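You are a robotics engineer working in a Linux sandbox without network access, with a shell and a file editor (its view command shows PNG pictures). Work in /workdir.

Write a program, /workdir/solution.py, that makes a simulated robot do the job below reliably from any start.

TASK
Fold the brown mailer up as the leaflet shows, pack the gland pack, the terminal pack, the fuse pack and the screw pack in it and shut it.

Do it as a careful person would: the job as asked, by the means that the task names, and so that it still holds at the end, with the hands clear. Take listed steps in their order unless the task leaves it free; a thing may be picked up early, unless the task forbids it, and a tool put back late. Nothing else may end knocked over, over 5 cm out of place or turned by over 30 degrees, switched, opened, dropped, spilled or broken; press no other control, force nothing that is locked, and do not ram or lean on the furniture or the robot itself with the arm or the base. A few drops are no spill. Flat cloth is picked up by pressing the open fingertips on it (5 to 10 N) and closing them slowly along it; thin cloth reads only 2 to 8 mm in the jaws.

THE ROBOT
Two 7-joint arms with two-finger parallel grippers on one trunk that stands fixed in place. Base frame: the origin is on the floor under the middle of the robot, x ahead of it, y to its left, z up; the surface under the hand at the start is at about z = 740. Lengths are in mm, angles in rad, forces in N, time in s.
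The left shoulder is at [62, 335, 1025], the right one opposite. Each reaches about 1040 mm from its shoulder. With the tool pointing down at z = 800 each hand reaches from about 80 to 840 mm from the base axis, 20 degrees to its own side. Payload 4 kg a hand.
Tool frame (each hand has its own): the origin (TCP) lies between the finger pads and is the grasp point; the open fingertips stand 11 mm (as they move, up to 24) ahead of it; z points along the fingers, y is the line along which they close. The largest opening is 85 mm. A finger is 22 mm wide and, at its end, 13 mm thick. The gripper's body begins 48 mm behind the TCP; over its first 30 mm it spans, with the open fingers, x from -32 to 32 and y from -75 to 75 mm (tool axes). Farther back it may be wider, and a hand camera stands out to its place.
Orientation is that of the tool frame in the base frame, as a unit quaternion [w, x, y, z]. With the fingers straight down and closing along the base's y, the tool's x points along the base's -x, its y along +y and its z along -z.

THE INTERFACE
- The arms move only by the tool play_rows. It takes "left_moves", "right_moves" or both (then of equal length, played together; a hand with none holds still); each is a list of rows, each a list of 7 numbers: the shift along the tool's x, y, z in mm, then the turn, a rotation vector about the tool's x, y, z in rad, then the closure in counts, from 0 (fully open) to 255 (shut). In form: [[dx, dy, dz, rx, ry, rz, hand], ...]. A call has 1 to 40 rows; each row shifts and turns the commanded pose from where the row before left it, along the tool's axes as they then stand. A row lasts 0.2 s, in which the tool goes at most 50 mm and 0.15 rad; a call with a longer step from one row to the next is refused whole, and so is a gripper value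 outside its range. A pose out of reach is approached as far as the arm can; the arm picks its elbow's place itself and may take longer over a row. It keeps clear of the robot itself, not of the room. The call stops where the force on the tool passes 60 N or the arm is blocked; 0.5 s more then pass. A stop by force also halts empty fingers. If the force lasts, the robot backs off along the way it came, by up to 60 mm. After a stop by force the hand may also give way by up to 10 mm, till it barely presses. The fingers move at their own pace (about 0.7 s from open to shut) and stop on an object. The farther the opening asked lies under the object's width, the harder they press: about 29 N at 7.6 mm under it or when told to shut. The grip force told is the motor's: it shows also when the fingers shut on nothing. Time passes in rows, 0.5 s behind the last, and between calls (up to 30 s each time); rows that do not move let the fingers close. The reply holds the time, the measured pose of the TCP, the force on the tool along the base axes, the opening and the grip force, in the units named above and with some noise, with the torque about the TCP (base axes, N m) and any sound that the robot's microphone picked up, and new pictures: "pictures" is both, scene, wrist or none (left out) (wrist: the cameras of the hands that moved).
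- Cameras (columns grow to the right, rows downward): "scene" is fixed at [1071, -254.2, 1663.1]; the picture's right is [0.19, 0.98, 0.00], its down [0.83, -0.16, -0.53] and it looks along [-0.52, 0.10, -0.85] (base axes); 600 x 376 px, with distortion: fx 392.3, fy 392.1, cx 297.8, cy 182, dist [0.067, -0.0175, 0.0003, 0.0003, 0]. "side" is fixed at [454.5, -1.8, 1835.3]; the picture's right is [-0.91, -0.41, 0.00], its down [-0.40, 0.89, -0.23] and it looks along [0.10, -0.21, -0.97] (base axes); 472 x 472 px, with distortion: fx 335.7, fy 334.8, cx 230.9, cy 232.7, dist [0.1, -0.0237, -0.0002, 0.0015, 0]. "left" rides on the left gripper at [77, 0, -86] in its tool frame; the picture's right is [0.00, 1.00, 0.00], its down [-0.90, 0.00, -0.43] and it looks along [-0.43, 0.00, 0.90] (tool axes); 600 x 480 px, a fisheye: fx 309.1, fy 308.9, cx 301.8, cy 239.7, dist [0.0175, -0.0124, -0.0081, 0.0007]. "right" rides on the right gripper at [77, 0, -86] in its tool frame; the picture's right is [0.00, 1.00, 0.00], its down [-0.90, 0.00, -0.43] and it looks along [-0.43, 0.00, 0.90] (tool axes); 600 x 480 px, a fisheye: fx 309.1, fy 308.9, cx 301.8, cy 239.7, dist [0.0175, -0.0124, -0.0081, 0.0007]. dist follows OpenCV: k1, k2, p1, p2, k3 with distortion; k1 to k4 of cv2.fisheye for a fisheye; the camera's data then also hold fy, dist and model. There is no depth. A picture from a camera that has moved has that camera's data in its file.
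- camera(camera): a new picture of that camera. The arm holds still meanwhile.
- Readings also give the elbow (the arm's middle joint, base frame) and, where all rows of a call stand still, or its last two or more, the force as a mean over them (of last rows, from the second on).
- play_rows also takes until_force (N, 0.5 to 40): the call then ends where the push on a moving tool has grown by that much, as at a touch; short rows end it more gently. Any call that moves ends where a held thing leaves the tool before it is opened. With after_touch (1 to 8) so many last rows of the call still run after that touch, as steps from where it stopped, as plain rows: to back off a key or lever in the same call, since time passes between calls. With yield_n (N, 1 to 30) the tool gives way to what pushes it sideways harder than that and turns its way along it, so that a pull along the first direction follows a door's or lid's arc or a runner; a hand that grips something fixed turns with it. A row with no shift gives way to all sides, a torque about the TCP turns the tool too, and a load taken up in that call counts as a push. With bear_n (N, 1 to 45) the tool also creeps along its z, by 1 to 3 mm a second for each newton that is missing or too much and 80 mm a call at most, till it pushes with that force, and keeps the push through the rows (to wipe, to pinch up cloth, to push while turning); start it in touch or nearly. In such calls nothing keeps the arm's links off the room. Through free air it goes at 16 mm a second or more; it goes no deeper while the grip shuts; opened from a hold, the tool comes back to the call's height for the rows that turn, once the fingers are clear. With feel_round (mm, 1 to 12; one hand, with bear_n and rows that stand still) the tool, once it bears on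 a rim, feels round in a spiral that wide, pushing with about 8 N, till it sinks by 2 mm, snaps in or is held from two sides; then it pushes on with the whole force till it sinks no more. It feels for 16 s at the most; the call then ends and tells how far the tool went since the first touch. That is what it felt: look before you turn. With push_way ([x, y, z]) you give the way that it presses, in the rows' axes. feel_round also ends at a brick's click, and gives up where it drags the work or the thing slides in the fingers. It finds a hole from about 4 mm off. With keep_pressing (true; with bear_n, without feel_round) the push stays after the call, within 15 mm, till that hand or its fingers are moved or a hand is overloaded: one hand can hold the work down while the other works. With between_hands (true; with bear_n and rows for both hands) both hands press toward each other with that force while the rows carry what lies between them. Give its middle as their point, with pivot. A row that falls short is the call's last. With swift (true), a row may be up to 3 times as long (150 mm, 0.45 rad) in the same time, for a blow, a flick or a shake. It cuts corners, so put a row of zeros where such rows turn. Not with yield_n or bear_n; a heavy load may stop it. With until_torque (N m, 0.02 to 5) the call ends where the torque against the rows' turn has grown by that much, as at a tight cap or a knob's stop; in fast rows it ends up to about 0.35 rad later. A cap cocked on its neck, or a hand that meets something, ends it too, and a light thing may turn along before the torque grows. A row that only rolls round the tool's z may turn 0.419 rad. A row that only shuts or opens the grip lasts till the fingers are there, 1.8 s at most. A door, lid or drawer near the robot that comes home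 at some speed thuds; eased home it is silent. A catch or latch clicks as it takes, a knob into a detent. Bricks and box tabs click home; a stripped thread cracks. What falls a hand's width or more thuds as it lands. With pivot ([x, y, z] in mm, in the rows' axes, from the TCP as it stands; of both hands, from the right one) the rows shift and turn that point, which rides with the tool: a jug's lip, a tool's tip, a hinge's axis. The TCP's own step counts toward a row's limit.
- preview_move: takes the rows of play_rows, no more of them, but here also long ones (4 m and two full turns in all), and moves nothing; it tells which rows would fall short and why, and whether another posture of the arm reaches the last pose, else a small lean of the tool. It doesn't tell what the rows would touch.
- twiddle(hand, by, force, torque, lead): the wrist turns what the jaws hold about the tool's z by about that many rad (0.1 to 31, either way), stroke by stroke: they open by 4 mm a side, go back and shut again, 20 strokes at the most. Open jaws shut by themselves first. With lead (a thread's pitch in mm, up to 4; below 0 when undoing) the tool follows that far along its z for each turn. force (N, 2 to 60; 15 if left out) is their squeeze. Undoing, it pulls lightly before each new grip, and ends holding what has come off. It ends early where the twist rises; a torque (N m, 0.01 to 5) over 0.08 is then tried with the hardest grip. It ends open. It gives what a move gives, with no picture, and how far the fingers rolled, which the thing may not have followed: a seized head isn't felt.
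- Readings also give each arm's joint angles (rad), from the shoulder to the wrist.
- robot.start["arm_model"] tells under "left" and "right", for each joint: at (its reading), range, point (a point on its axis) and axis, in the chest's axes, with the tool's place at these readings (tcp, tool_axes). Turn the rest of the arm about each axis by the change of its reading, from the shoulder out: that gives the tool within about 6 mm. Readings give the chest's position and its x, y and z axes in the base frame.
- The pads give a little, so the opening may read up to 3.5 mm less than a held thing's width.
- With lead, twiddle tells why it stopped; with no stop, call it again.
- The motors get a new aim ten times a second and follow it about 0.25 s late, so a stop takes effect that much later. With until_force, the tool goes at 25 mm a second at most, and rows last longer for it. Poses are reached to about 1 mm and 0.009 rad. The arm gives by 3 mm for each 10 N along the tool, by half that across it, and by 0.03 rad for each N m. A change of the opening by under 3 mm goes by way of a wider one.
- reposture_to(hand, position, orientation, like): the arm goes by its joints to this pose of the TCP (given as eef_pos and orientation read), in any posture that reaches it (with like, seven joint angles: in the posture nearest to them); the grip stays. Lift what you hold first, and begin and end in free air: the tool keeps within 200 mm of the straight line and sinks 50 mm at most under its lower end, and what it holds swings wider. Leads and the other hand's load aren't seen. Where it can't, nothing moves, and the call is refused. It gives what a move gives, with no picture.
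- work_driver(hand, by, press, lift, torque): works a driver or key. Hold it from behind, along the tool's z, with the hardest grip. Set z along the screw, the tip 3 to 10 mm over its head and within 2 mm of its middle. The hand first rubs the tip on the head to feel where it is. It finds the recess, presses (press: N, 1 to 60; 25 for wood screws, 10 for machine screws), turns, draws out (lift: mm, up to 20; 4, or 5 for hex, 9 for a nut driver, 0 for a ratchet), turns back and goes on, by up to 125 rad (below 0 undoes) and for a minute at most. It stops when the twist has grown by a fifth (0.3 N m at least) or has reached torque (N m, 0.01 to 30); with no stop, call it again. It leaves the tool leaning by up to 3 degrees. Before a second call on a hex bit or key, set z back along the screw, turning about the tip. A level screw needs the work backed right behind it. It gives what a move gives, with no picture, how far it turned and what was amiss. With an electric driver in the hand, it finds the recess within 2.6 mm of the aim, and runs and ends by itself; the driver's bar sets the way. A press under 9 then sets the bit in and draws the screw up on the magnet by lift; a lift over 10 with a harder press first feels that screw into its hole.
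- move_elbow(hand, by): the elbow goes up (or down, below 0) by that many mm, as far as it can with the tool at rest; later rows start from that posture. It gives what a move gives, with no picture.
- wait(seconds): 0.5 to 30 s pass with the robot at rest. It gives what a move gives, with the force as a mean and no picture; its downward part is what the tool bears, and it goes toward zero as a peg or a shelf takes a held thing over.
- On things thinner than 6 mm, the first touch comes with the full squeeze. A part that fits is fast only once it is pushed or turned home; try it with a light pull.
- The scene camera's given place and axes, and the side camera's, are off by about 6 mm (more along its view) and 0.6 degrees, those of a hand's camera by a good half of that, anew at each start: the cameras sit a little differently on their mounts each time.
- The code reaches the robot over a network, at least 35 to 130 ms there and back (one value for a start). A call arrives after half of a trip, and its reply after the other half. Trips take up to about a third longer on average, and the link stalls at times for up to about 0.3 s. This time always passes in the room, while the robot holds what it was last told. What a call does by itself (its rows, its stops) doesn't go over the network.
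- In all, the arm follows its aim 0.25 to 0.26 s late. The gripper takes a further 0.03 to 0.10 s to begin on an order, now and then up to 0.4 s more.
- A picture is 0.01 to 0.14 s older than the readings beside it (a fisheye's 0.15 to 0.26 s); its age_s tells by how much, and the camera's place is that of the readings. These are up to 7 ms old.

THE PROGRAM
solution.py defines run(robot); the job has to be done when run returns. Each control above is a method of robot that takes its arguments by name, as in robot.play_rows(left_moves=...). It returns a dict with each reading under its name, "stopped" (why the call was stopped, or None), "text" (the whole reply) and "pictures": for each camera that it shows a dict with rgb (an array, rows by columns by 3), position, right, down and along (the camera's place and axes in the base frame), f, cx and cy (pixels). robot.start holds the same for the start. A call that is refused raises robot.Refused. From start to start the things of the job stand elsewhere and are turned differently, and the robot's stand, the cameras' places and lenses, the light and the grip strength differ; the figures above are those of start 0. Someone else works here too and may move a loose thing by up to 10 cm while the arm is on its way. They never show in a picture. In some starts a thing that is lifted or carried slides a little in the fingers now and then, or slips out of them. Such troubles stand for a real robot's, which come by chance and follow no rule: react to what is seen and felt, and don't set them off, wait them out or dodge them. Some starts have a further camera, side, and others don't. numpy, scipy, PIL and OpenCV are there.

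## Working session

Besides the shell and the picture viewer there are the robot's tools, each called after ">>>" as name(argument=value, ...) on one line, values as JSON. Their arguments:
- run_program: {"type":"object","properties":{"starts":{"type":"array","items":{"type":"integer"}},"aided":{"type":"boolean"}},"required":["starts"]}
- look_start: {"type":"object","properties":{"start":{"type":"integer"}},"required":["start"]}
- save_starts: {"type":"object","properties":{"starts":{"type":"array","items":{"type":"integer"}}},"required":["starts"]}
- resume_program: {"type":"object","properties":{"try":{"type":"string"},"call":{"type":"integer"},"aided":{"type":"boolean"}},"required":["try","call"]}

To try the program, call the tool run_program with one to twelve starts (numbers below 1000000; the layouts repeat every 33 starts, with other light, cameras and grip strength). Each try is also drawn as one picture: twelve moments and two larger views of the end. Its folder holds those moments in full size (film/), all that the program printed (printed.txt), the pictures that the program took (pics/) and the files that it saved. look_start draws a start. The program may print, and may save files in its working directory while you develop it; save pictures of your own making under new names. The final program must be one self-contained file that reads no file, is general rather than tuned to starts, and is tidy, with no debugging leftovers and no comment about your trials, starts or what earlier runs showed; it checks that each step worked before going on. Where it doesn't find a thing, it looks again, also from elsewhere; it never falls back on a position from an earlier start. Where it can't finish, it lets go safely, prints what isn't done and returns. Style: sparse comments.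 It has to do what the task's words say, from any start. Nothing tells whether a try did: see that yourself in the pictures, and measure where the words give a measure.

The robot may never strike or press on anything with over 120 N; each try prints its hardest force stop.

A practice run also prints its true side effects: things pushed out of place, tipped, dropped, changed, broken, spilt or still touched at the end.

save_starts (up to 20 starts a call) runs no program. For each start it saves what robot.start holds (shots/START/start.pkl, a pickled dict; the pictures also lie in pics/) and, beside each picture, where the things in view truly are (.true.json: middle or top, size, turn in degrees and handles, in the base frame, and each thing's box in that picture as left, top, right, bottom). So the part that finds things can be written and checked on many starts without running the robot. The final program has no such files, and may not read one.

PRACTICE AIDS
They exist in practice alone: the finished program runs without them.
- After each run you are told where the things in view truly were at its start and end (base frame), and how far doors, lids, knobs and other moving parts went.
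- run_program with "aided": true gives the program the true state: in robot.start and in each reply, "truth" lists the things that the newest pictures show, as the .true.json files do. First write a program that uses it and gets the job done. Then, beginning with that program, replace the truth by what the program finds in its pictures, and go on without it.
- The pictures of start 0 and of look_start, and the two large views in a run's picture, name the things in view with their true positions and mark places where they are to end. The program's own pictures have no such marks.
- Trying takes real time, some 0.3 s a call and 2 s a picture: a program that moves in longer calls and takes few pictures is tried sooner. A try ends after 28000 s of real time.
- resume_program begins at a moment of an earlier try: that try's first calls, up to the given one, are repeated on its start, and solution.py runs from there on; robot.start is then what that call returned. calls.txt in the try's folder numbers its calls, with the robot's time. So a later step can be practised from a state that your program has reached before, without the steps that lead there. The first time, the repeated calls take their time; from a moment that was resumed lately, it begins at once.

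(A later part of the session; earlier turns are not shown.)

```bash
cd /workdir && ls runs | tail -20; for r in 070_start8 069_start24; do echo == $r; sed -n '/-- front/,/-- fill/p' $(find runs/$r -name log.txt) | cut -c1-260 | head -90; done
```

```text
067_start17
067_start23
067_start30
067_start6
068_start0
068_start1
068_start15
068_start19
068_start24
068_start28
068_start3
068_start8
069_start13
069_start15
069_start24
069_start8
070_start13
070_start5
070_start8
070_start9
== 070_start8
-- front
SEE look t171 (505.5 -0.7 89.8) err (-0.5 -0.7 -0.2) n1160 res0.16 u(0.2 0.2 0.1)  | true 
push t181  | 507,0,741 y90 t0 | (29.2 -139.1 0.3) (-0.8 -13.2 0.9) | (31.1 30.6 3.7) (6.6 3.8 45.2)
lift1 t183 F=25 | 506,1,741 y90 t0 | (31.5 -131.7 27.1) (1.7 -13.6 1.1) | (30.6 31.4 3.4) (7.8 4.2 45.0)
rel t185 F=6 | 506,1,741 y90 t0 | (28.9 -141.5 -0.1) (1.1 -0.9 1.9) | (30.6 31.3 3.4) (6.7 4.0 43.8)
lift2 t188 F=49 | 505,1,741 y91 t0 | (28.5 -116.3 40.8) (-0.9 -8.7 3.3) | (30.4 31.6 3.4) (6.2 4.0 44.7)
top t192 F=144 lFE=-20 rFE=-20 | 505,1,741 y91 t0 | (74.7 -36.0 29.4) (1.6 -5.3 16.7) | (30.3 31.5 3.4) (6.4 4.5 44.3)
away t199 F=86 lFE=-13 rFE=-13 | 505,1,741 y91 t0 | (76.6 -119.8 89.3) (0.3 0.2 -0.4) | (30.2 31.6 3.4) (7.3 4.5 44.6)
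SEE look t205 (504.4 0.8 90.8) err (-0.6 -0.2 -0.2) n1101 res0.19 u(0.2 0.3 0.1) F=86 | true F=86 lFE=-13 rFE=-13
-- back
push t217 F=86 lFE=-13 | 505,1,742 y91 t0 | (-40.2 310.8 -23.9) (0.4 3.9 0.0) | (199.3 1.8 -6.6) (-1.0 5.0 31.8)
15 t219 F=86 L=8 T=2 lFE=-13 | 505,1,742 y91 t0 | (-39.6 301.7 39.7) (1.0 2.7 -0.3) | (199.2 1.7 -6.6) (-0.1 5.6 31.8)
45 t221 F=86 L=18 T=5 lFE=-13 | 506,1,742 y91 t0 | (-40.7 248.1 150.3) (0.9 2.2 1.1) | (199.3 1.6 -6.6) (-1.4 5.3 31.3)
top t228 B=144 F=86 L=5 lBE=-13 lFE=-13 rBE=-13 | 512,0,741 y89 t0 | (-40.9 32.6 28.6) (6.5 10.9 25.1) | (199.7 -0.1 -6.7) (-0.7 1.7 30.0)
dwell t243 B=153 F=85 L=2 lBE=-48 lFE=-13 rBE=-48 | 512,0,741 y89 t0 | (-41.0 28.7 22.6) (3.1 4.2 15.0) | (199.7 -0.2 -6.7) (-0.9 2.1 30.5)
away t249 B=93 F=85 L=6 lBE=-24 lFE=-13 | 512,0,742 y89 t0 | (210.6 170.4 217.6) (-0.3 -0.5 -0.1) | (199.6 -0.3 -6.7) (0.4 2.3 30.9)
SEE look t254 (511.5 -0.4 89.5) err (-0.5 -0.4 0.5) n998 res0.24 u(0.2 0.3 0.1) F=86 B=93 L=6 | true T=1 lFE=-13 rBE=-24 rFE=-13
-- ears1
pinch t261 B=92 F=87 L=6 lBE=-24 lFE=-13 rFE=-13 | 511,-1,742 y90 t0 | (216.5 -48.4 227.9) (-0.3 -0.7 -0.6) | (41.9 -65.6 31.6) (0.2 0.4 12.4)
ear t279 B=86 F=87 L=5 lFE=-13 rBE=157 rFE=-13 | 511,-1,742 y90 t0 | (62.7 35.9 16.1) (0.3 -0.4 0.1) | (41.7 -65.4 31.3) (0.5 1.0 10.1)
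back ear t280 B=86 F=87 L=5 lFE=-13 rBE=92 rFE=-13 | 511,-1,742 y90 t0 | (68.6 -9.5 85.6) (0.4 -0.6 0.3) | (41.6 -65.4 31.3) (1.2 0.7 9.8)
ear t295 B=86 F=87 L=5 lFE=-13 rBE=92 rFE=160 | 512,-1,742 y90 t0 | (62.0 -35.4 24.4) (0.2 0.5 0.1) | (41.9 -65.8 31.0) (0.4 0.2 9.7)
ears t297 B=86 F=88 lFE=-13 rBE=92 rFE=94 | 512,-1,742 y90 t0 | (119.5 -22.0 91.2) (0.5 -0.8 -0.7) | (42.1 -65.9 31.0) (-0.8 -0.2 9.2)
SEE look t306 (509.9 -1.9 90.2) err (-0.1 -0.9 0.2) n1143 res0.21 u(0.2 0.3 0.1) F=86 lFE=92 B=84 L=7 lBE=91 | true lFE=-13 rBE=92 rFE=94
-- ears2
pinch t314 B=85 F=87 L=5 lFE=-13 rBE=92 rFE=94 | 510,-2,742 y90 t0 | (42.1 -65.9 31.9) (0.3 2.6 10.5) | (215.1 -58.6 229.2) (0.1 0.2 0.8)
ear t332 B=86 F=87 L=5 lBE=159 lFE=-13 rBE=92 rFE=94 | 510,-2,742 y90 t0 | (41.7 -66.2 31.6) (0.7 1.5 10.4) | (61.9 35.9 16.0) (0.2 -0.6 0.2)
back ear t333 B=86 F=87 L=5 lBE=94 lFE=-13 rBE=92 rFE=94 | 510,-2,741 y90 t0 | (41.7 -66.2 31.6) (0.9 1.8 10.4) | (66.8 -11.0 87.1) (1.0 0.1 -0.7)
ear t347 B=86 F=87 lBE=94 lFE=158 rBE=92 rFE=94 | 510,-2,742 y90 t0 | (41.7 -66.5 31.8) (0.7 1.7 10.5) | (64.6 -35.1 22.6) (0.1 0.5 0.1)
ears t349 F=87 lBE=94 lFE=93 rBE=92 rFE=94 | 510,-2,742 y90 t0 | (41.7 -66.4 31.8) (0.4 1.5 10.1) | (119.4 -23.2 90.1) (-0.2 -0.1 -0.1)
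SEE look t356 (510.0 -1.7 89.6) err (-0.0 0.3 0.6) n1188 res0.22 u(0.2 0.3 0.1) F=87 lFE=92 rFE=90 B=85 L=7 lBE=91 rBE=91 | true lFE=93 rBE=92 rFE=94
-- side1
pinch t364 B=86 F=87 L=5 lFE=93 rBE=92 rFE=94 | 511,-1,742 y89 t0 | (41.6 -66.3 31.1) (-0.0 0.9 8.3) | (215.3 -62.3 230.3) (-0.6 0.4 0.0)
nudge t370 B=92 F=87 L=5 lBE=94 lFE=93 rBE=92 rFE=94 | 511,-1,742 y89 t0 | (41.8 -66.5 31.0) (-0.7 -0.1 8.7) | (135.7 66.4 135.2) (0.2 0.1 0.1)
nudged t372 B=92 F=87 L=5 lFE=93 rBE=92 rFE=94 | 511,-1,742 y89 t0 | (42.2 -66.9 30.5) (-1.1 0.3 9.6) | (200.0 98.9 134.4) (-1.0 -0.6 -0.4)
tipped t376 B=91 F=87 L=5 rBE=92 rFE=94 rOW=6 rWT=1 | 511,2,758 y89 t8 | (47.9 -66.5 41.1) (0.2 0.3 1.2) | (243.0 -1.5 10.2) (-0.1 0.5 0.9)
under t378 B=91 F=87 lBE=94 lIW=4 lOW=9 lWT=4 rBE=92 rFE=94 rWT=1 | 510,-1,742 y89 t0 | (41.8 -66.2 30.9) (0.1 1.1 10.5) | (226.1 0.4 9.8) (0.4 0.7 -0.5)
54 t380 F=87 lBE=94 lFE=93 lIW=10 lOW=42 lWT=10 rBE=92 rFE=94 | 511,-1,742 y89 t0 | (41.9 -66.3 30.8) (0.6 0.5 9.3) | (194.2 0.8 85.9) (2.1 0.2 0.6)
94 t385 F=88 lBE=94 lFE=93 lIW=6 lLW=1 lOW=56 lWT=6 rBE=92 rFE=94 | 511,1,741 y89 t0 | (42.8 -66.7 29.8) (2.2 -0.5 8.4) | (135.8 1.5 99.2) (0.5 0.4 -0.5)
45 t386 F=88 lBE=94 lFE=93 lIW=11 lLW=2 lOW=58 lWT=12 rBE=92 rFE=94 | 512,5,741 y89 t0 | (46.5 -67.9 30.0) (5.9 0.2 8.4) | (114.0 -1.4 90.7) (11.1 0.4 6.9)
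90 t387 F=88 lBE=94 lFE=93 lIW=9 lOW=75 lWT=10 rBE=92 rFE=94 | 512,3,742 y89 t0 | (44.8 -67.6 29.7) (4.2 -0.4 9.8) | (93.1 -0.9 61.2) (1.2 0.8 1.8)
AGAIN stopped in row 10 (right hand): the force on the tool passed its limit at 65 N (the readings are from after the stop); the commanded pose is now the measured one t390 F=88 lBE=94 lFE=93 lIW=12 lOW=75 lWT=12 rBE=92 rFE=94 | 513,3,742 y89 t0 | (44.7 -68.8 
SEE look t401 (512.0 57.6 89.8) err (-0.0 -0.4 -0.2) n1049 res0.31 u(0.3 0.4 0.1) F=87 lFE=92 rFE=90 B=85 L=7 lBE=91 rBE=91 rOW=53 rWT=241 | true L=5 lIW=1 lWT=1 rBE=92 rFE=94
AGAIN side wall t401 L=5 lIW=1 lWT=1 rBE=92 rFE=94 | 512,58,741 y90 t0 | (153.8 -57.1 231.4) (0.2 -0.3 -0.1) | (274.4 -58.4 229.0) (-0.1 -0.0 0.0)
pinch t409 B=86 F=87 L=5 lFE=93 rBE=92 rFE=94 | 512,58,742 y89 t0 | (42.5 -65.8 33.1) (-0.1 0.5 10.8) | (274.6 -58.3 229.0) (0.1 1.3 -0.8)
nudge t414 B=92 F=87 lBE=94 lIW=1 lLW=1 lWT=1 rBE=92 rFE=94 | 512,59,742 y89 t0 | (42.5 -65.8 33.1) (-0.3 0.7 11.0) | (137.5 66.7 134.8) (-0.1 -0.1 0.1)
nudged t416 B=92 F=87 L=5 lFE=93 lIW=1 lLW=1 rBE=92 rFE=94 | 512,59,742 y89 t0 | (42.5 -65.8 33.1) (-1.1 0.9 11.3) | (201.6 99.3 134.6) (-0.1 -0.4 -0.4)
tipped t420 B=92 F=87 L=5 lIW=1 lOW=42 lWT=1 rBE=92 rFE=94 rOW=6 | 512,61,756 y89 t7 | (48.2 -66.3 42.4) (-0.5 0.3 0.0) | (246.8 1.5 10.5) (0.3 0.7 -0.6)
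under t424 B=91 F=87 lFE=93 lIW=1 lOW=42 lWT=1 rBE=92 rFE=94 | 511,59,742 y89 t0 | (42.9 -65.5 33.1) (1.7 3.0 16.0) | (224.2 -0.2 9.5) (0.3 -0.0 -1.0)
54 t426 F=87 lBE=94 lFE=93 lIW=1 lLW=1 lOW=52 lWT=1 rBE=92 rFE=94 | 511,59,742 y89 t0 | (42.8 -65.6 33.1) (0.9 1.5 16.8) | (192.5 -1.9 85.8) (0.5 1.3 0.1)
94 t430 F=88 lBE=94 lFE=93 lIW=5 lLW=17 lOW=89 lWT=6 rBE=92 rFE=94 | 512,62,742 y88 t0 | (44.9 -67.0 32.8) (3.2 -0.2 15.1) | (133.6 0.6 98.2) (0.1 -0.2 0.0)
45 t432 F=88 lBE=95 lFE=93 lIW=13 lLW=17 lOW=90 lWT=31 rBE=92 rFE=94 | 513,62,741 y89 t0 | (44.9 -67.1 32.8) (3.0 0.5 14.5) | (107.2 -0.0 89.8) (1.2 -2.2 3.2)
90 t433 F=88 lBE=96 lFE=93 lIW=54 lLW=17 lOW=90 lWT=37 rBE=92 rFE=94 | 513,62,741 y89 t0 | (44.9 -67.1 32.8) (3.0 0.9 15.6) | (91.6 0.0 64.7) (0.9 -0.5 4.9)
down t436 B=70 F=88 lBE=89 lFE=93 lIW=96 lOW=89 lWT=15 rBE=92 rFE=94 | 513,60,741 y89 t0 | (43.3 -66.5 32.4) (1.3 -0.1 13.5) | (84.4 -1.7 19.7) (-1.2 2.3 19.5)
closed 53.8 t438 B=71 F=87 lBE=89 lFE=93 lIW=95 lOW=89 lWT=16 rBE=92 rFE=94 | 512,58,741 y89 t0 | (41.2 -66.1 32.4) (-1.5 0.7 14.7) | (87.2 -1.4 20.4) (-10.0 -3.2 9.8)
shut 52.5 t439 B=71 F=87 lBE=89 lFE=93 lIW=95 lOW=89 lWT=17 rBE=92 rFE=94 | 512,56,741 y89 t0 | (40.4 -65.6 32.4) (-2.6 0.9 13.8) | (89.2 -1.5 20.7) (-10.6 -2.4 9.8)
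push 52.5 t441 B=71 F=87 lBE=89 lFE=93 lIW=97 lOW=89 lWT=18 rBE=92 rFE=94 | 512,56,741 y89 t0 | (40.4 -65.5 32.4) (-2.6 -0.2 14.1) | (89.0 -1.6 20.0) (-9.7 -1.1 22.6)
open t442 B=72 F=87 lBE=89 lFE=93 lIW=97 lOW=89 lWT=18 rBE=92 rFE=94 | 512,56,741 y89 t0 | (40.3 -65.5 32.4) (-2.3 0.5 13.8) | (89.0 -1.4 20.0) (-8.8 -0.3 19.1)
pressed t449 F=87 lBE=102 lFE=93 lIW=81 lLW=17 lOW=64 lWT=30 rBE=92 rFE=94 | 512,57,741 y89 t0 | (40.3 -65.5 32.5) (0.2 1.9 11.9) | (93.4 -0.4 69.7) (-3.9 2.0 33.9)
off t450 F=87 lBE=92 lFE=93 lIW=61 lLW=17 lOW=56 lWT=22 rBE=92 rFE=94 | 512,57,741 y89 t0 | (40.3 -65.7 32.4) (1.1 2.3 12.5) | (99.4 0.1 100.9) (-0.3 -0.3 0.4)
SEE look t459 (512.0 57.5 89.5) err (-0.0 0.5 0.5) n597 res0.32 u(0.3 0.6 0.1) F=87 lFE=92 rFE=90 B=84 L=6 lBE=91 rBE=91 rOW=88 rWT=203 | true lBE=92 lFE=93 lIW=55 lLW=17 lOW=50 lWT=20 rFE=94
AGAIN side wall t459 lBE=92 lFE=93 lIW=55 lLW=17 lOW=50 lWT=20 rFE=94 | 512,57,741 y89 t0 | (216.5 -57.2 229.4) (0.1 0.1 -0.2) | (213.5 -61.3 228.3) (0.1 -0.2 0.2)
pinch t466 B=74 F=87 L=4 lBE=92 lFE=93 rBE=92 rFE=94 | 512,58,742 y89 t0 | (41.1 -65.8 33.0) (-0.3 0.6 13.0) | (213.6 -60.9 228.4) (-0.2 0.2 0.3)
nudge t473 B=85 F=90 lBE=92 lIW=56 lLW=15 lOW=49 lWT=20 rBE=92 rFE=94 | 512,58,744 y89 t3 | (41.2 -65.9 32.9) (-1.1 0.1 12.8) | (137.0 65.2 133.8) (0.8 0.7 0.1)
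nudged t475 B=85 F=87 lFE=93 lIW=55 lLW=15 lWT=20 rBE=92 rFE=94 | 512,58,742 y89 t0 | (41.2 -65.8 32.9) (-1.5 0.7 13.4) | (199.7 99.9 134.6) (0.1 -0.2 -0.7)
tipped t478 B=85 F=87 L=5 lFE=93 lOW=49 lWT=20 rBE=92 rFE=94 rOW=7 | 511,61,754 y89 t7 | (48.0 -65.0 40.5) (0.9 0.2 3.4) | (245.1 -1.5 12.1) (-1.4 1.0 -0.6)
under t481 B=85 F=87 lFE=93 lIW=55 lOW=49 lWT=20 rBE=92 rFE=94 | 511,60,742 y89 t0 | (43.5 -65.4 33.0) (0.2 1.9 18.0) | (223.3 0.8 11.9) (0.7 0.1 0.3)
54 t484 F=87 lBE=92 lFE=93 lIW=55 lLW=15 lOW=49 lWT=20 rBE=92 rFE=94 | 511,60,742 y89 t0 | (43.6 -65.4 33.0) (1.2 2.4 16.8) | (194.6 -0.2 84.0) (-0.0 0.0 0.2)
94 t489 F=87 lBE=92 lFE=93 lIW=60 lLW=15 lOW=55 lWT=21 rBE=92 rFE=94 | 512,60,742 y89 t0 | (43.5 -65.5 32.9) (0.4 1.5 15.9) | (132.6 0.4 98.6) (-0.0 -0.3 0.5)
45 t490 F=87 lBE=92 lFE=93 lIW=67 lLW=15 lOW=61 lWT=24 rBE=92 rFE=94 | 512,60,742 y89 t0 | (43.5 -65.5 32.9) (0.7 1.5 16.5) | (109.0 0.6 88.2) (0.9 -1.2 1.2)
90 t491 F=87 lBE=92 lFE=93 lIW=82 lLW=15 lOW=67 lWT=31 rBE=92 rFE=94 | 512,60,741 y89 t0 | (43.5 -65.5 32.9) (1.1 1.0 15.9) | (94.0 -0.1 63.5) (0.1 -0.9 2.7)
AGAIN stopped in row 9 (right hand): the force on the tool passed its limit at 71 N (the readings are from after the stop); the commanded pose is now the measured one t494 F=87 lBE=97 lFE=93 lIW=45 lLW=15 lOW=73 lWT=68 rBE=92 rFE=94 | 513,61,742 y89 t0 | (44.4
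SEE look t504 (513.0 60.2 89.4) err (0.0 -1.8 0.4) n1071 res0.29 u(0.3 0.4 0.1) F=87 lFE=92 rFE=90 B=85 L=7 lBE=91 rBE=91 rOW=52 rWT=39 | true lFE=93 lIW=54 lLW=15 lOW=50 lWT=42 rFE=94
AGAIN side wall t504 lFE=93 lIW=54 lLW=15 lOW=50 lWT=42 rFE=94 | 513,62,741 y89 t0 | (210.2 -58.4 229.3) (0.5 0.2 -0.2) | (218.1 -59.0 231.7) (-0.0 -0.1 -0.2)
TROUBLE in side1 the side wall didn't fold
at t504 lFE=93 lIW=54 lLW=15 lOW=50 lWT=42 rFE=94 | 513,62,741 y89 t0 | (210.2 -58.4 229.3) (0.5 0.2 -0.2) | (218.1 -59.0 231.7) (-0.0 -0.1 -0.2)
[0.178, 0.576, 0.483, 1.356, -0.599, 1.403, -1.171] [0.426, 0.564, 0.539, 1.384, -0.653, 1.332, -1.353]
== 069_start24
-- front
SEE look t194 (511.5 -0.0 90.3) err (0.5 -0.0 0.3) n1093 res0.20 u(0.2 0.3 0.1)  | true 
push t204  | 511,0,741 y90 t0 | (27.5 -137.2 0.1) (-2.2 -10.7 2.6) | (31.3 31.1 3.5) (9.3 7.6 42.4)
lift1 t206 F=25 | 510,0,741 y91 t0 | (28.8 -130.6 27.3) (-0.2 -10.3 0.7) | (31.0 31.5 3.5) (8.0 6.2 44.0)
rel t207 F=6 | 510,0,741 y91 t0 | (28.3 -141.0 0.4) (0.5 -0.2 -0.7) | (31.0 31.4 3.5) (7.6 6.5 43.7)
lift2 t211 F=48 | 510,1,741 y91 t0 | (26.7 -116.3 40.8) (-1.0 -6.6 3.1) | (30.8 31.4 3.5) (6.6 8.0 43.2)
top t214 F=143 lFE=-17 rFE=-17 | 510,1,741 y91 t0 | (74.5 -38.1 29.2) (0.9 -4.5 15.2) | (30.7 31.3 3.5) (6.9 7.3 42.9)
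away t222 F=85 lFE=-12 rFE=-12 | 510,1,741 y91 t0 | (75.1 -121.2 88.7) (0.5 0.2 0.0) | (30.7 31.1 3.4) (6.6 6.6 42.4)
SEE look t226 (511.1 0.8 90.6) err (1.1 -0.2 -0.4) n987 res0.26 u(0.2 0.3 0.1) F=85 | true lFE=-12 rFE=-12
-- back
push t240 F=85 T=-2 lFE=-12 | 512,0,742 y90 t0 | (-38.7 318.3 -18.3) (1.3 5.9 0.0) | (199.7 1.2 -6.5) (-0.0 2.1 32.8)
15 t241 F=85 L=8 T=2 lFE=-12 | 512,0,742 y90 t0 | (-39.5 310.5 43.1) (2.5 5.0 0.7) | (199.7 1.2 -6.5) (-0.9 2.1 32.8)
top t250 B=141 F=85 L=6 lBE=-7 lFE=-12 | 512,0,741 y90 t0 | (-40.7 31.8 24.0) (2.1 6.1 12.5) | (199.6 1.4 -6.6) (-1.0 2.2 32.9)
dwell t266 B=144 F=85 L=6 lBE=-18 lFE=-12 rBE=-18 | 512,0,741 y90 t0 | (-40.8 30.1 22.1) (0.3 2.2 8.0) | (199.7 1.4 -6.6) (-0.8 2.2 33.0)
away t271 B=86 F=85 lBE=-6 lFE=-12 | 512,0,742 y90 t0 | (210.0 168.2 212.9) (-0.7 -1.9 0.5) | (199.4 1.0 -6.5) (-0.4 2.3 34.2)
SEE look t276 (512.9 0.5 90.2) err (0.9 0.5 0.2) n1170 res0.29 u(0.2 0.4 0.1) F=85 B=85 L=8 T=-1 | true lFE=-12 rFE=-12
-- ears1
pinch t283 B=85 F=87 L=7 lBE=-6 lFE=-12 rFE=-12 | 513,0,742 y91 t0 | (216.4 -56.5 226.4) (-0.7 -0.6 0.1) | (43.2 -66.3 31.8) (2.1 0.0 11.7)
ear t299 B=81 F=87 L=7 lFE=-12 rBE=157 rFE=-12 | 513,0,741 y91 t0 | (62.2 35.5 16.1) (0.2 -0.4 0.2) | (43.0 -66.2 31.7) (1.6 0.5 11.6)
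back ear t301 B=81 F=87 L=7 lFE=-12 rBE=92 rFE=-12 | 513,0,742 y91 t0 | (65.8 -9.0 84.4) (-0.3 -0.7 -0.5) | (43.0 -66.2 31.7) (2.2 -0.2 11.1)
ear t315 B=81 F=87 lFE=-12 rBE=92 rFE=160 | 513,0,742 y91 t0 | (63.3 -35.3 23.3) (0.2 0.5 -0.0) | (42.9 -66.1 31.6) (1.7 0.5 11.6)
ears t316 B=68 F=87 L=6 lFE=-12 rBE=92 rFE=94 | 511,0,742 y92 t0 | (66.3 10.8 83.7) (-0.8 -1.0 0.9) | (42.0 -65.2 31.5) (1.5 1.6 11.7)
SEE look t324 (513.1 1.3 90.7) err (1.1 0.3 -0.3) n715 res0.18 u(0.2 0.3 0.1) F=86 B=84 L=6 T=-1 lFE=85 lBE=80 | true lFE=-12 rBE=92 rFE=94
-- ears2
pinch t331 B=68 F=87 L=6 lFE=-12 rBE=92 rFE=94 | 513,2,742 y90 t0 | (42.0 -65.5 30.9) (0.3 2.2 12.9) | (215.8 -60.5 227.6) (0.1 -0.1 -0.1)
ear t346 B=81 F=87 L=6 lBE=154 lFE=-12 rBE=92 rFE=94 | 513,1,742 y90 t0 | (41.8 -66.2 30.9) (1.0 1.5 11.6) | (62.4 33.0 17.4) (0.2 -0.3 0.1)
back ear t348 B=81 F=87 L=6 lBE=90 lFE=-12 rBE=92 rFE=94 | 513,1,741 y90 t0 | (41.8 -66.2 30.9) (1.1 0.2 10.8) | (65.8 -8.1 86.4) (0.1 0.1 -0.3)
ear t362 B=81 F=87 lBE=90 lFE=160 rBE=92 rFE=94 | 513,1,742 y90 t0 | (41.6 -66.0 30.7) (1.1 1.2 10.2) | (63.8 -35.7 24.9) (0.1 0.4 -0.0)
ears t364 B=70 F=87 L=6 lBE=90 lFE=94 rBE=92 rFE=94 | 512,1,741 y90 t0 | (40.9 -64.8 30.7) (1.4 1.6 10.2) | (65.5 10.4 83.7) (-0.7 -0.2 0.0)
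SEE look t372 (514.2 1.2 90.2) err (1.2 0.2 0.2) n793 res0.19 u(0.2 0.3 0.1) F=86 B=84 L=4 T=-1 lFE=85 lBE=80 rFE=86 rBE=78 | true lBE=90 lFE=94 rBE=92 rFE=94
-- side1
pinch t379 B=71 F=87 L=6 lBE=90 lFE=94 rBE=92 rFE=94 | 513,1,742 y90 t0 | (42.0 -65.0 30.8) (0.7 2.6 11.7) | (213.7 -60.7 230.2) (0.5 -0.1 0.5)
nudge t383 B=92 F=87 L=6 lBE=90 lFE=94 lLW=1 rBE=92 rFE=94 | 513,1,742 y90 t0 | (42.0 -65.2 30.7) (1.1 2.9 12.4) | (135.3 66.7 133.7) (0.2 -0.2 0.0)
nudged t385 B=86 F=87 L=6 lFE=94 lLW=1 rBE=92 rFE=94 | 513,1,742 y90 t0 | (42.0 -65.3 30.6) (1.6 3.5 11.9) | (201.5 100.6 136.0) (-0.1 -0.0 -0.2)
tipped t388 B=85 F=87 lFE=94 rBE=92 rFE=94 rOW=6 | 515,3,756 y90 t7 | (47.1 -66.7 39.3) (0.6 -1.3 0.1) | (247.0 0.6 7.9) (-0.8 -0.2 -0.8)
under t391 B=84 F=87 lFE=94 lIW=4 lOW=10 lWT=5 rBE=92 rFE=94 | 514,2,742 y89 t0 | (41.8 -66.1 30.7) (1.2 1.4 11.1) | (223.2 -0.3 10.7) (1.3 0.2 0.2)
54 t393 F=87 lBE=90 lFE=94 lIW=9 lLW=1 lOW=43 lWT=10 rBE=92 rFE=94 | 514,2,742 y89 t0 | (41.9 -66.2 30.7) (-0.3 1.8 11.8) | (193.7 -0.6 84.9) (1.8 0.0 1.5)
94 t398 F=87 lBE=90 lFE=94 lIW=6 lLW=1 lOW=90 lWT=7 rBE=92 rFE=94 | 514,2,742 y89 t0 | (41.9 -66.1 30.6) (-0.3 2.0 10.8) | (134.1 -0.2 98.3) (1.7 0.1 1.4)
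45 t399 F=87 lBE=91 lFE=94 lIW=13 lLW=1 lOW=90 lWT=32 rBE=92 rFE=94 | 514,2,741 y89 t0 | (42.0 -66.1 30.6) (0.6 0.4 10.4) | (109.0 -0.3 88.0) (1.1 -1.4 2.9)
90 t400 F=87 lBE=91 lFE=94 lIW=11 lLW=1 lOW=90 lWT=80 rBE=92 rFE=94 | 514,2,741 y89 t0 | (42.0 -66.1 30.6) (1.3 0.9 10.5) | (93.9 0.1 60.8) (1.0 0.1 2.3)
down t403 B=86 F=87 lBE=90 lFE=90 lIW=58 lOW=89 lWT=98 rBE=92 rFE=94 | 514,2,741 y89 t0 | (42.0 -66.1 30.5) (0.1 0.7 10.6) | (89.0 -0.9 5.4) (-1.8 0.4 1.1)
closed 9.4 t405 F=89 lBE=90 lFE=90 lIW=107 lLW=1 lOW=90 lWT=73 rBE=92 rFE=94 | 514,2,744 y89 t2 | (42.0 -66.2 30.5) (0.4 1.3 10.7) | (99.2 -1.0 10.6) (2.5 -0.7 -3.1)
shut 9.4 t406 F=89 lBE=90 lFE=90 lIW=107 lLW=1 lOW=90 lWT=73 rBE=92 rFE=94 | 515,2,744 y89 t2 | (41.9 -66.4 30.5) (0.4 1.2 10.6) | (99.4 -1.4 10.6) (-1.0 -1.1 -3.8)
push 9.1 t408 F=88 lBE=90 lFE=90 lIW=107 lLW=1 lOW=90 lWT=73 rBE=92 rFE=94 | 514,2,742 y89 t0 | (41.9 -66.2 30.5) (1.1 1.6 9.9) | (99.5 -1.0 8.5) (-0.8 0.1 7.0)
open t409 F=87 lBE=90 lFE=90 lIW=104 lLW=1 lOW=90 lWT=76 rBE=92 rFE=94 | 514,2,742 y89 t0 | (41.8 -66.3 30.6) (0.1 0.3 9.7) | (99.8 -0.8 6.5) (-0.1 0.0 0.2)
pressed t414 F=87 lBE=90 lFE=90 lIW=88 lLW=1 lOW=90 lWT=93 rBE=92 rFE=94 | 514,2,741 y89 t0 | (41.9 -66.3 30.5) (-0.6 -0.7 9.3) | (97.8 -0.5 64.9) (-0.8 3.8 30.2) heard: click, click
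off t414 F=87 lBE=90 lFE=90 lIW=87 lLW=1 lOW=90 lWT=92 rBE=92 rFE=94 | 514,2,742 y89 t0 | (41.9 -66.3 30.5) (-1.3 -0.6 9.2) | (100.1 0.0 99.4) (-0.7 -0.3 -0.5)
SEE look t423 (515.9 1.4 89.2) err (1.9 -0.6 0.2) n1283 res0.33 u(0.3 0.3 0.1) F=88 B=85 L=6 T=-1 lFE=85 lBE=80 rFE=90 rBE=90 rOW=90 rWT=90 rIW=90 | true lFE=90 lIW=87 lLW=1 lOW=90 lWT=92 rFE=94
-- side2
pinch t432 B=85 F=87 L=6 lBE=90 lFE=90 lIW=87 lLW=1 lOW=90 lWT=92 rFE=94 | 516,1,741 y90 t0 | (215.8 -55.5 228.9) (0.0 -0.3 0.0) | (42.3 -65.9 31.4) (0.4 -0.0 11.3)
nudge t436 B=88 F=88 L=8 lBE=90 lFE=90 lIW=87 lOW=90 lWT=92 rBE=92 rLW=6 | 516,2,742 y90 t1 | (135.6 65.6 134.9) (0.2 0.6 0.1) | (42.2 -66.0 31.3) (-0.2 -0.2 10.4)
nudged t438 B=88 F=88 L=7 lBE=90 lFE=90 lIW=87 lOW=90 lWT=92 rFE=94 rLW=1 | 516,2,742 y90 t0 | (201.2 100.3 133.8) (0.1 0.0 -0.1) | (42.2 -65.9 31.3) (0.9 0.6 10.9)
tipped t441 B=88 F=88 lBE=90 lFE=90 lIW=87 lOW=90 lWT=92 | 515,1,757 y90 t8 | (245.6 0.3 9.1) (-0.3 -0.2 0.3) | (46.4 -65.3 40.5) (0.5 0.2 -0.2)
under t444 B=88 F=88 lBE=90 lFE=90 lIW=87 lOW=90 lWT=92 rIW=4 rOW=10 rWT=5 | 516,2,742 y89 t1 | (223.8 0.3 10.9) (0.2 0.2 0.7) | (42.4 -65.8 31.2) (0.8 0.9 12.4)
54 t446 F=87 lBE=90 lFE=90 lIW=87 lOW=90 lWT=92 rIW=9 rLW=1 rOW=43 rWT=10 | 516,2,742 y90 t0 | (194.3 -0.3 84.8) (1.4 0.5 1.5) | (42.4 -65.9 31.2) (-0.6 1.5 12.2)
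94 t451 F=87 lFE=90 lIW=87 lOW=90 lWT=92 rFE=94 rIW=5 rOW=90 rWT=6 | 516,0,742 y90 t0 | (134.4 -1.1 98.1) (0.9 -0.6 1.5) | (43.7 -66.2 30.4) (0.2 1.6 10.6)
45 t452 F=87 lFE=90 lIW=87 lOW=90 lWT=92 rFE=94 rIW=13 rOW=90 rWT=32 | 516,0,741 y90 t0 | (108.8 -1.2 88.1) (1.3 -0.6 2.8) | (43.6 -66.2 30.5) (0.2 0.8 10.6)
90 t453 F=87 lFE=90 lIW=87 lWT=92 rBE=92 rFE=94 rIW=11 rOW=90 rWT=79 | 516,0,741 y90 t0 | (96.0 -1.2 62.2) (0.3 -0.3 2.3) | (43.6 -66.2 30.5) (0.7 1.3 11.7)
down t457 F=87 lFE=90 lIW=87 lOW=90 lWT=92 rBE=91 rFE=92 rIW=59 rOW=90 rWT=98 | 516,0,741 y90 t0 | (90.4 -1.5 8.2) (-1.4 0.1 1.0) | (43.6 -66.2 30.5) (1.1 0.1 11.3)
closed 9.3 t459 F=87 lFE=90 lIW=87 lOW=90 lWT=92 rBE=90 rFE=90 rIW=109 rOW=90 rWT=71 | 516,1,742 y90 t0 | (99.4 -1.3 11.7) (1.6 -0.8 -3.9) | (42.9 -66.2 30.7) (0.4 0.7 11.0)
shut 9.3 t460 F=87 lFE=90 lIW=87 lOW=90 lWT=92 rBE=90 rFE=90 rIW=109 rOW=90 rWT=71 | 516,1,742 y90 t0 | (99.6 -1.8 11.6) (-1.9 -1.1 -4.8) | (42.8 -66.3 30.7) (0.4 0.7 11.1)
push 9.3 t462 F=87 lFE=90 lIW=87 lOW=90 lWT=92 rBE=90 rFE=90 rIW=109 rOW=90 rWT=71 | 516,1,741 y90 t0 | (99.8 -1.8 10.4) (-3.3 -1.1 9.2) | (42.6 -66.2 30.5) (-1.2 0.6 10.6)
open t463 F=87 lFE=90 lIW=87 lOW=90 lWT=92 rBE=90 rFE=90 rIW=104 rOW=90 rWT=76 | 516,1,742 y90 t0 | (100.6 -1.2 6.4) (-0.3 -0.4 0.2) | (42.6 -66.3 30.5) (-0.4 0.7 10.9)
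pressed t468 F=87 lFE=90 lIW=87 lWT=92 rBE=90 rFE=90 rIW=86 rOW=90 rWT=94 | 516,1,741 y90 t0 | (97.0 0.8 64.9) (-0.8 2.4 29.5) | (42.6 -66.3 30.5) (-0.6 -0.0 10.1) heard: click, click
off t469 F=87 lFE=90 lIW=87 lOW=90 lWT=92 rFE=90 rIW=86 rOW=90 rWT=93 | 516,1,742 y90 t0 | (98.5 0.1 100.8) (-0.2 -0.0 0.4) | (42.7 -66.3 30.5) (-0.6 1.7 10.5)
SEE look t478 (517.8 2.1 89.6) err (1.8 0.1 0.6) n1229 res0.33 u(0.3 0.3 0.1) F=88 B=85 L=7 T=-3 lFE=90 lBE=90 rFE=90 rBE=90 rOW=90 rWT=90 rIW=90 lOW=90 lWT=90 lIW=90 | true lFE=90 lLW=1 lOW=90 lWT=92 rFE=90 rIW=86 rOW=90 rWT=93
-- fill
```

```bash
cd /workdir && cp -r src src_070 && grep -n "heard" -r runs/069_start24/calls.txt | head -3; head -c 600 runs/069_start24/calls.txt; echo; sed -n '/-- fill/,$p' $(find runs/069_start24 -name log.txt) | cut -c1-250; nproc; free -g
```

```text
1 6.3 s play_rows
2 7.2 s move_elbow
3 8.0 s move_elbow
4 9.2 s play_rows
5 12.2 s play_rows
6 12.2 s camera
7 12.3 s camera
8 15.1 s play_rows
9 18.1 s play_rows
10 18.1 s camera
11 18.2 s camera
12 18.3 s camera
13 18.4 s camera
14 25.1 s play_rows
15 28.2 s play_rows
16 28.3 s camera
17 29.9 s play_rows
18 30.7 s play_rows
19 32.1 s play_rows
20 34.0 s play_rows
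21 34.8 s play_rows
22 36.9 s play_rows
23 38.1 s play_rows
24 39.5 s play_rows
25 40.8 s play_rows
26 43.1 s play_rows
27 45.1 s play_rows
28 45.2 s camera
29 48.6 s play_rows
30 49.5 s play_rows
31 50.9 s play_rows
32 52.3 s play_
-- fill
SPOT [ 625. -430.] [615. 435.] [365. 380.] [ 510. -485.]
PACK g t488 (620.2 440.3 0.0) err (1.2 0.3 0.0) score 0.88 misfit 0.05
set t504 B=86 F=87 L=5 lIW=87 rBE=90 rFE=90 rIW=86 rOW=90 rWT=93 | 515,3,742 y90 t0 | (41.2 13.7 10.6) (-2.0 1.6 3.0) | (341.4 64.4 193.7) (-0.2 1.1 0.5)
SEE look t513 (517.2 2.7 90.1) err (2.2 -0.3 0.1) n993 res0.41 u(0.2 0.5 0.1) F=88 B=85 L=7 T=-3 lFE=90 lBE=90 rFE=90 rBE=90 rOW=90 rWT=90 rIW=90 lOW=90 lWT=90 lIW=90 | true L=5 lLW=1 lWT=92 rBE=90 rFE=90 rIW=86 rOW=90 rWT=93
PACK s t518 (509.3 -485.7 -0.2) err (1.3 -0.7 -0.2) score 0.72 misfit 0.06
set t533 B=86 F=87 L=4 lBE=90 lFE=90 lIW=87 lLW=1 lOW=90 lWT=92 rIW=86 | 515,-2,741 y90 t0 | (337.2 67.4 196.3) (-0.3 0.0 0.1) | (44.0 14.3 10.7) (-0.4 -0.4 -0.1)
SEE look t540 (516.1 -4.3 89.7) err (1.1 0.7 0.7) n862 res0.38 u(0.2 0.3 0.2) F=88 B=85 L=7 T=-3 lFE=90 lBE=90 rFE=90 rBE=90 rOW=90 rWT=90 rIW=90 lOW=90 lWT=90 lIW=90 | true L=4 lBE=90 lFE=90 lIW=87 lLW=1 lOW=90 lWT=92 rWT=93
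PACK f t545 (365.1 377.0 1.6) err (2.1 0.0 -0.4) score 0.70 misfit 0.17
set t560 B=86 F=87 L=4 lIW=87 lWT=92 rBE=90 rFE=90 rIW=86 rOW=90 rWT=93 | 515,-5,741 y89 t0 | (44.9 -21.1 13.4) (-0.2 2.1 8.5) | (334.8 63.0 196.0) (0.5 0.5 0.2)
SEE look t569 (517.1 -4.8 89.5) err (2.1 0.2 0.5) n957 res0.38 u(0.2 0.4 0.1) F=88 B=85 L=6 T=-3 lFE=90 lBE=90 rFE=90 rBE=90 rOW=90 rWT=90 rIW=90 lOW=90 lWT=90 lIW=90 | true L=4 lLW=1 lWT=92 rBE=90 rFE=90 rIW=86 rOW=90 rWT=93
PACK t t575 (620.5 -438.8 0.0) err (0.5 0.2 0.0) score 0.85 misfit 0.07
AGAIN the terminal pack isn't held as it should be t582 lFE=90 lIW=87 lOW=90 lWT=92 rBE=90 rIW=86 rOW=90 rWT=93 | 515,-5,741 y89 t0 | (345.9 68.3 197.1) (-0.1 -0.1 -0.0) | (432.0 -107.4 0.9) (-0.1 0.1 -0.3)
PACK t t590 (686.0 -501.3 1.4) err (1.0 -0.3 0.4) score 0.41 misfit 0.07
PACK t t593 (685.7 -501.0 0.8) err (0.7 0.0 -0.2) score 0.74 misfit 0.05
set t607 B=86 F=87 L=4 lBE=90 lFE=90 lIW=87 lOW=90 lWT=92 rIW=86 rWT=93 | 515,-5,741 y90 t0 | (344.7 70.4 195.9) (0.7 -0.1 -0.9) | (41.3 -23.4 10.1) (0.0 2.1 4.0)
SEE look t616 (516.7 -4.0 89.7) err (1.7 1.0 -0.3) n851 res0.37 u(0.3 0.3 0.2) F=88 B=85 L=7 T=-3 lFE=90 lBE=90 rFE=90 rBE=90 rOW=90 rWT=90 rIW=90 lOW=90 lWT=90 lIW=90 | true L=4 lBE=90 lFE=90 lIW=87 lLW=1 lOW=90 lWT=92 rWT=93
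-- wings
SEE look t621 (517.0 -4.5 89.6) err (2.0 0.5 -0.4) n1231 res0.34 u(0.2 0.3 0.1) F=88 B=85 L=7 T=-3 lFE=90 lBE=90 rFE=90 rBE=90 rOW=90 rWT=90 rIW=90 lOW=90 lWT=90 lIW=90 | true lFE=90 lLW=1 lOW=90 lWT=92 rFE=90 rIW=86 rOW=90 rWT=93
grip t630 L=4 lBE=90 lOW=90 lWT=92 rBE=90 rOW=90 rWT=93 | 519,-5,742 y90 t0 | (135.4 65.9 142.9) (-0.5 -0.3 -0.1) | (135.4 66.0 143.1) (-0.2 0.1 0.0)
drawn t632 L=3 lBE=90 lOW=90 lWT=92 rBE=90 rOW=90 rWT=93 | 473,-5,742 y89 t0 | (135.0 64.2 143.0) (-2.6 0.5 1.5) | (135.5 65.0 143.3) (-3.1 -1.4 1.5)
folded t635 L=4 lBE=90 lLW=95 lWT=92 rBE=90 rIW=86 rLW=94 rOW=90 rWT=93 | 473,-5,742 y89 t0 | (88.2 20.3 142.8) (-1.0 -0.0 0.2) | (88.9 22.0 143.2) (-0.7 0.9 4.1)
swung t637 lFE=90 lIW=88 lLW=88 lOW=90 lWT=92 rFE=90 rIW=87 rLW=88 rOW=90 rWT=92 | 467,-5,742 y90 t0 | (93.4 -17.2 95.9) (-2.6 -0.1 0.8) | (94.1 -18.7 96.8) (-2.6 -1.0 3.8)
let go t639 lFE=90 lIW=88 lLW=87 lOW=90 lWT=92 rFE=90 rIW=87 rLW=87 rOW=90 rWT=92 | 466,-5,742 y90 t0 | (93.9 -17.1 95.8) (-0.2 -0.0 0.2) | (94.6 -18.7 96.7) (-1.6 0.3 2.5)
aside t642 F=87 L=39 lBE=90 lFE=90 lIW=88 lLW=87 lOW=90 lWT=92 rLW=87 | 466,-5,742 y90 t0 | (193.3 -59.8 121.6) (-0.0 0.5 0.4) | (94.6 -18.8 96.6) (-0.8 0.6 2.8)
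on lid t646 L=39 lBE=90 lFE=90 lIW=88 lLW=88 lOW=90 lWT=92 rLW=87 rWT=92 | 468,-6,741 y90 t0 | (54.6 8.6 145.2) (-0.6 1.5 2.4) | (94.7 -19.2 96.1) (-1.3 -1.6 1.3)
let go t648 L=39 lBE=90 lFE=90 lIW=88 lLW=87 lOW=90 lWT=92 rLW=87 rWT=92 | 470,-5,741 y89 t0 | (55.8 8.9 143.4) (-0.3 0.9 1.6) | (94.7 -19.3 96.2) (-0.1 -0.2 0.1)
aside t651 L=39 lFE=90 lLW=87 lWT=92 rBE=90 rIW=87 rLW=87 rOW=90 rWT=92 | 470,-5,741 y88 t0 | (55.8 8.9 143.5) (-0.6 0.6 1.8) | (190.6 -57.7 120.5) (0.4 0.1 0.2)
held t657 L=38 lBE=90 lFE=90 lIW=88 lLW=87 lOW=90 lWT=92 rLW=87 rWT=92 | 470,-5,741 y88 t0 | (55.8 9.2 143.7) (-0.4 -0.0 0.7) | (104.5 -0.8 49.8) (4.1 -0.8 33.5)
down t659 L=87 lBE=90 lFE=90 lIW=88 lLW=89 lOW=90 lWT=92 rFE=90 rLW=89 rWT=92 | 470,-5,741 y88 t0 | (55.9 -27.2 69.3) (-0.7 -1.4 2.3) | (103.8 -1.1 49.8) (1.3 -0.4 32.8)
up t662 B=91 F=87 L=64 lBE=90 lFE=90 lIW=88 lLW=89 lOW=90 lWT=92 rLW=88 | 470,-5,741 y88 t0 | (54.5 43.8 167.9) (0.3 -0.3 -0.4) | (103.8 -1.0 49.6) (3.6 -0.9 33.2)
-- tuck
SEE look t666 (474.1 -3.9 89.0) err (4.1 1.1 1.0) n849 res0.33 u(0.4 0.4 0.2) F=88 B=90 L=65 T=-5 lFE=90 lBE=90 rFE=90 rBE=90 rOW=90 rWT=90 rIW=90 lOW=90 lWT=90 lIW=90 lW=88 rW=88 | true B=91 F=87 L=64 lIW=88 lLW=89 lOW=90 lWT=92 rIW=87 rLW=88 rWT=92
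down t673 B=91 F=87 L=85 T=4 lLW=89 lOW=90 lWT=92 rFE=90 rLW=89 rWT=92 | 470,-5,741 y89 t0 | (-20.4 -114.5 74.4) (0.2 -1.7 0.4) | (104.4 2.1 49.5) (3.0 0.6 33.1)
50 t675 B=91 F=90 L=86 T=47 lLW=89 lOW=90 lWT=92 rFE=90 rIW=87 rLW=89 | 470,-5,741 y89 t0 | (-20.6 -101.2 37.8) (-1.4 -2.6 4.5) | (104.3 2.1 49.5) (3.0 -0.6 33.2)
edge t677 B=91 F=91 L=87 T=46 lLW=89 lOW=90 lWT=92 rFE=90 rIW=87 rLW=89 | 470,-5,741 y89 t0 | (-19.5 -106.9 12.1) (-0.6 -4.2 -0.1) | (104.3 2.1 49.3) (2.2 0.9 33.5)
up t680 B=85 F=91 L=66 T=70 lLW=89 lOW=90 lWT=91 rFE=90 rLW=88 rWT=92 | 470,-5,741 y89 t0 | (-18.8 -86.2 70.6) (0.8 -4.1 0.1) | (104.3 2.2 49.3) (2.8 -0.9 33.4)
over t682 B=85 F=91 L=48 T=114 lLW=89 lOW=90 lWT=91 rFE=90 rLW=88 rWT=92 | 470,-5,741 y89 t0 | (-21.3 -32.2 67.1) (-2.7 -2.7 1.1) | (104.3 2.3 49.3) (2.5 0.5 33.8)
dwell t685 B=85 F=91 L=48 T=115 lLW=89 lOW=90 lWT=91 rFE=90 rLW=88 rWT=92 | 469,-5,741 y89 t0 | (-21.2 -31.9 67.2) (-1.5 -3.0 1.1) | (103.9 2.5 49.4) (2.5 0.6 32.9)
free t688 B=85 F=90 L=53 T=65 lLW=89 lOW=90 lWT=91 rFE=90 rLW=88 rWT=92 | 470,-5,741 y89 t0 | (-19.6 -111.2 79.3) (-0.5 -0.2 -0.9) | (103.9 2.5 49.4) (2.2 0.8 33.8)
-- shut
near t693 B=85 F=90 L=55 T=71 lLW=89 lOW=90 lWT=91 rFE=90 rLW=88 rWT=92 | 470,-5,741 y89 t0 | (-18.9 -38.3 128.9) (0.0 -1.1 1.5) | (103.9 2.6 49.3) (2.9 1.6 32.1)
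face t695 B=85 F=90 L=56 T=104 lLW=89 lOW=90 lWT=91 rIW=87 rLW=88 rWT=92 | 470,-5,741 y89 t0 | (-18.6 -18.5 109.5) (1.4 -2.4 0.6) | (103.9 2.6 49.3) (2.5 1.4 32.4)
in t696 B=85 F=90 L=74 T=98 lLW=89 lOW=90 lWT=91 rFE=90 rLW=88 rWT=92 | 469,-5,741 y89 t0 | (-19.3 -26.5 82.2) (-0.6 -3.1 3.5) | (103.9 2.6 49.3) (2.4 0.6 32.1)
deep t698 B=85 F=90 L=87 T=91 lLW=89 lOW=90 lWT=91 rFE=90 rLW=89 rWT=92 | 469,-5,741 y89 t0 | (-19.9 -27.5 69.7) (-0.3 -0.0 1.4) | (103.9 2.6 49.2) (2.6 0.2 32.1)
off t701 B=86 F=90 L=86 T=92 lLW=89 lOW=90 lWT=91 rFE=90 rLW=89 rWT=92 | 470,-4,741 y89 t0 | (-18.7 -41.7 124.9) (-0.5 -0.2 -1.1) | (103.9 2.6 49.2) (2.9 1.5 33.6)
near t704 B=86 F=90 L=92 T=87 lLW=89 lOW=90 lWT=91 rFE=90 rLW=89 rWT=92 | 470,-4,741 y89 t0 | (-10.1 -44.8 70.4) (-0.1 -1.3 1.1) | (103.9 2.6 49.2) (2.4 0.5 32.9)
pressed t706 B=86 F=90 L=96 T=83 lLW=89 lOW=90 lWT=91 rFE=90 rLW=89 rWT=91 | 470,-4,741 y89 t0 | (-9.4 -42.9 61.0) (1.3 -0.1 13.2) | (103.9 2.7 49.1) (2.3 0.8 32.2)
off t707 B=86 F=90 L=96 T=83 lLW=89 lOW=90 lWT=91 rFE=90 rLW=89 rWT=91 | 470,-4,741 y89 t0 | (-10.5 -44.7 130.0) (0.1 0.4 -0.2) | (103.9 2.6 49.1) (3.2 1.0 32.5)
end t719 B=86 F=90 L=96 T=83 lLW=89 lOW=90 lWT=91 rFE=90 rLW=89 rWT=91 | 470,-4,741 y89 t0 | (-10.9 -45.2 129.6) (0.0 0.1 -0.0) | (104.5 0.1 96.3) (0.2 0.0 -0.1)
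SEE look t721 (470.0 -3.9 88.7) err (0.0 0.1 -0.3) n1349 res0.47 u(0.2 0.3 0.1) F=88 B=87 L=90 T=88 lFE=90 lBE=90 rFE=90 rBE=90 rOW=90 rWT=90 rIW=90 lOW=90 lWT=90 lIW=90 lW=88 rW=88 | true B=86 F=90 L=96 T=83 lIW=88 lLW=89 lOW=90 lWT=91 rBE=90 rFE=90
2
               total        used        free      shared  buff/cache   available
Mem:               3           0           3           0           0           3
Swap:              0           0           0
```

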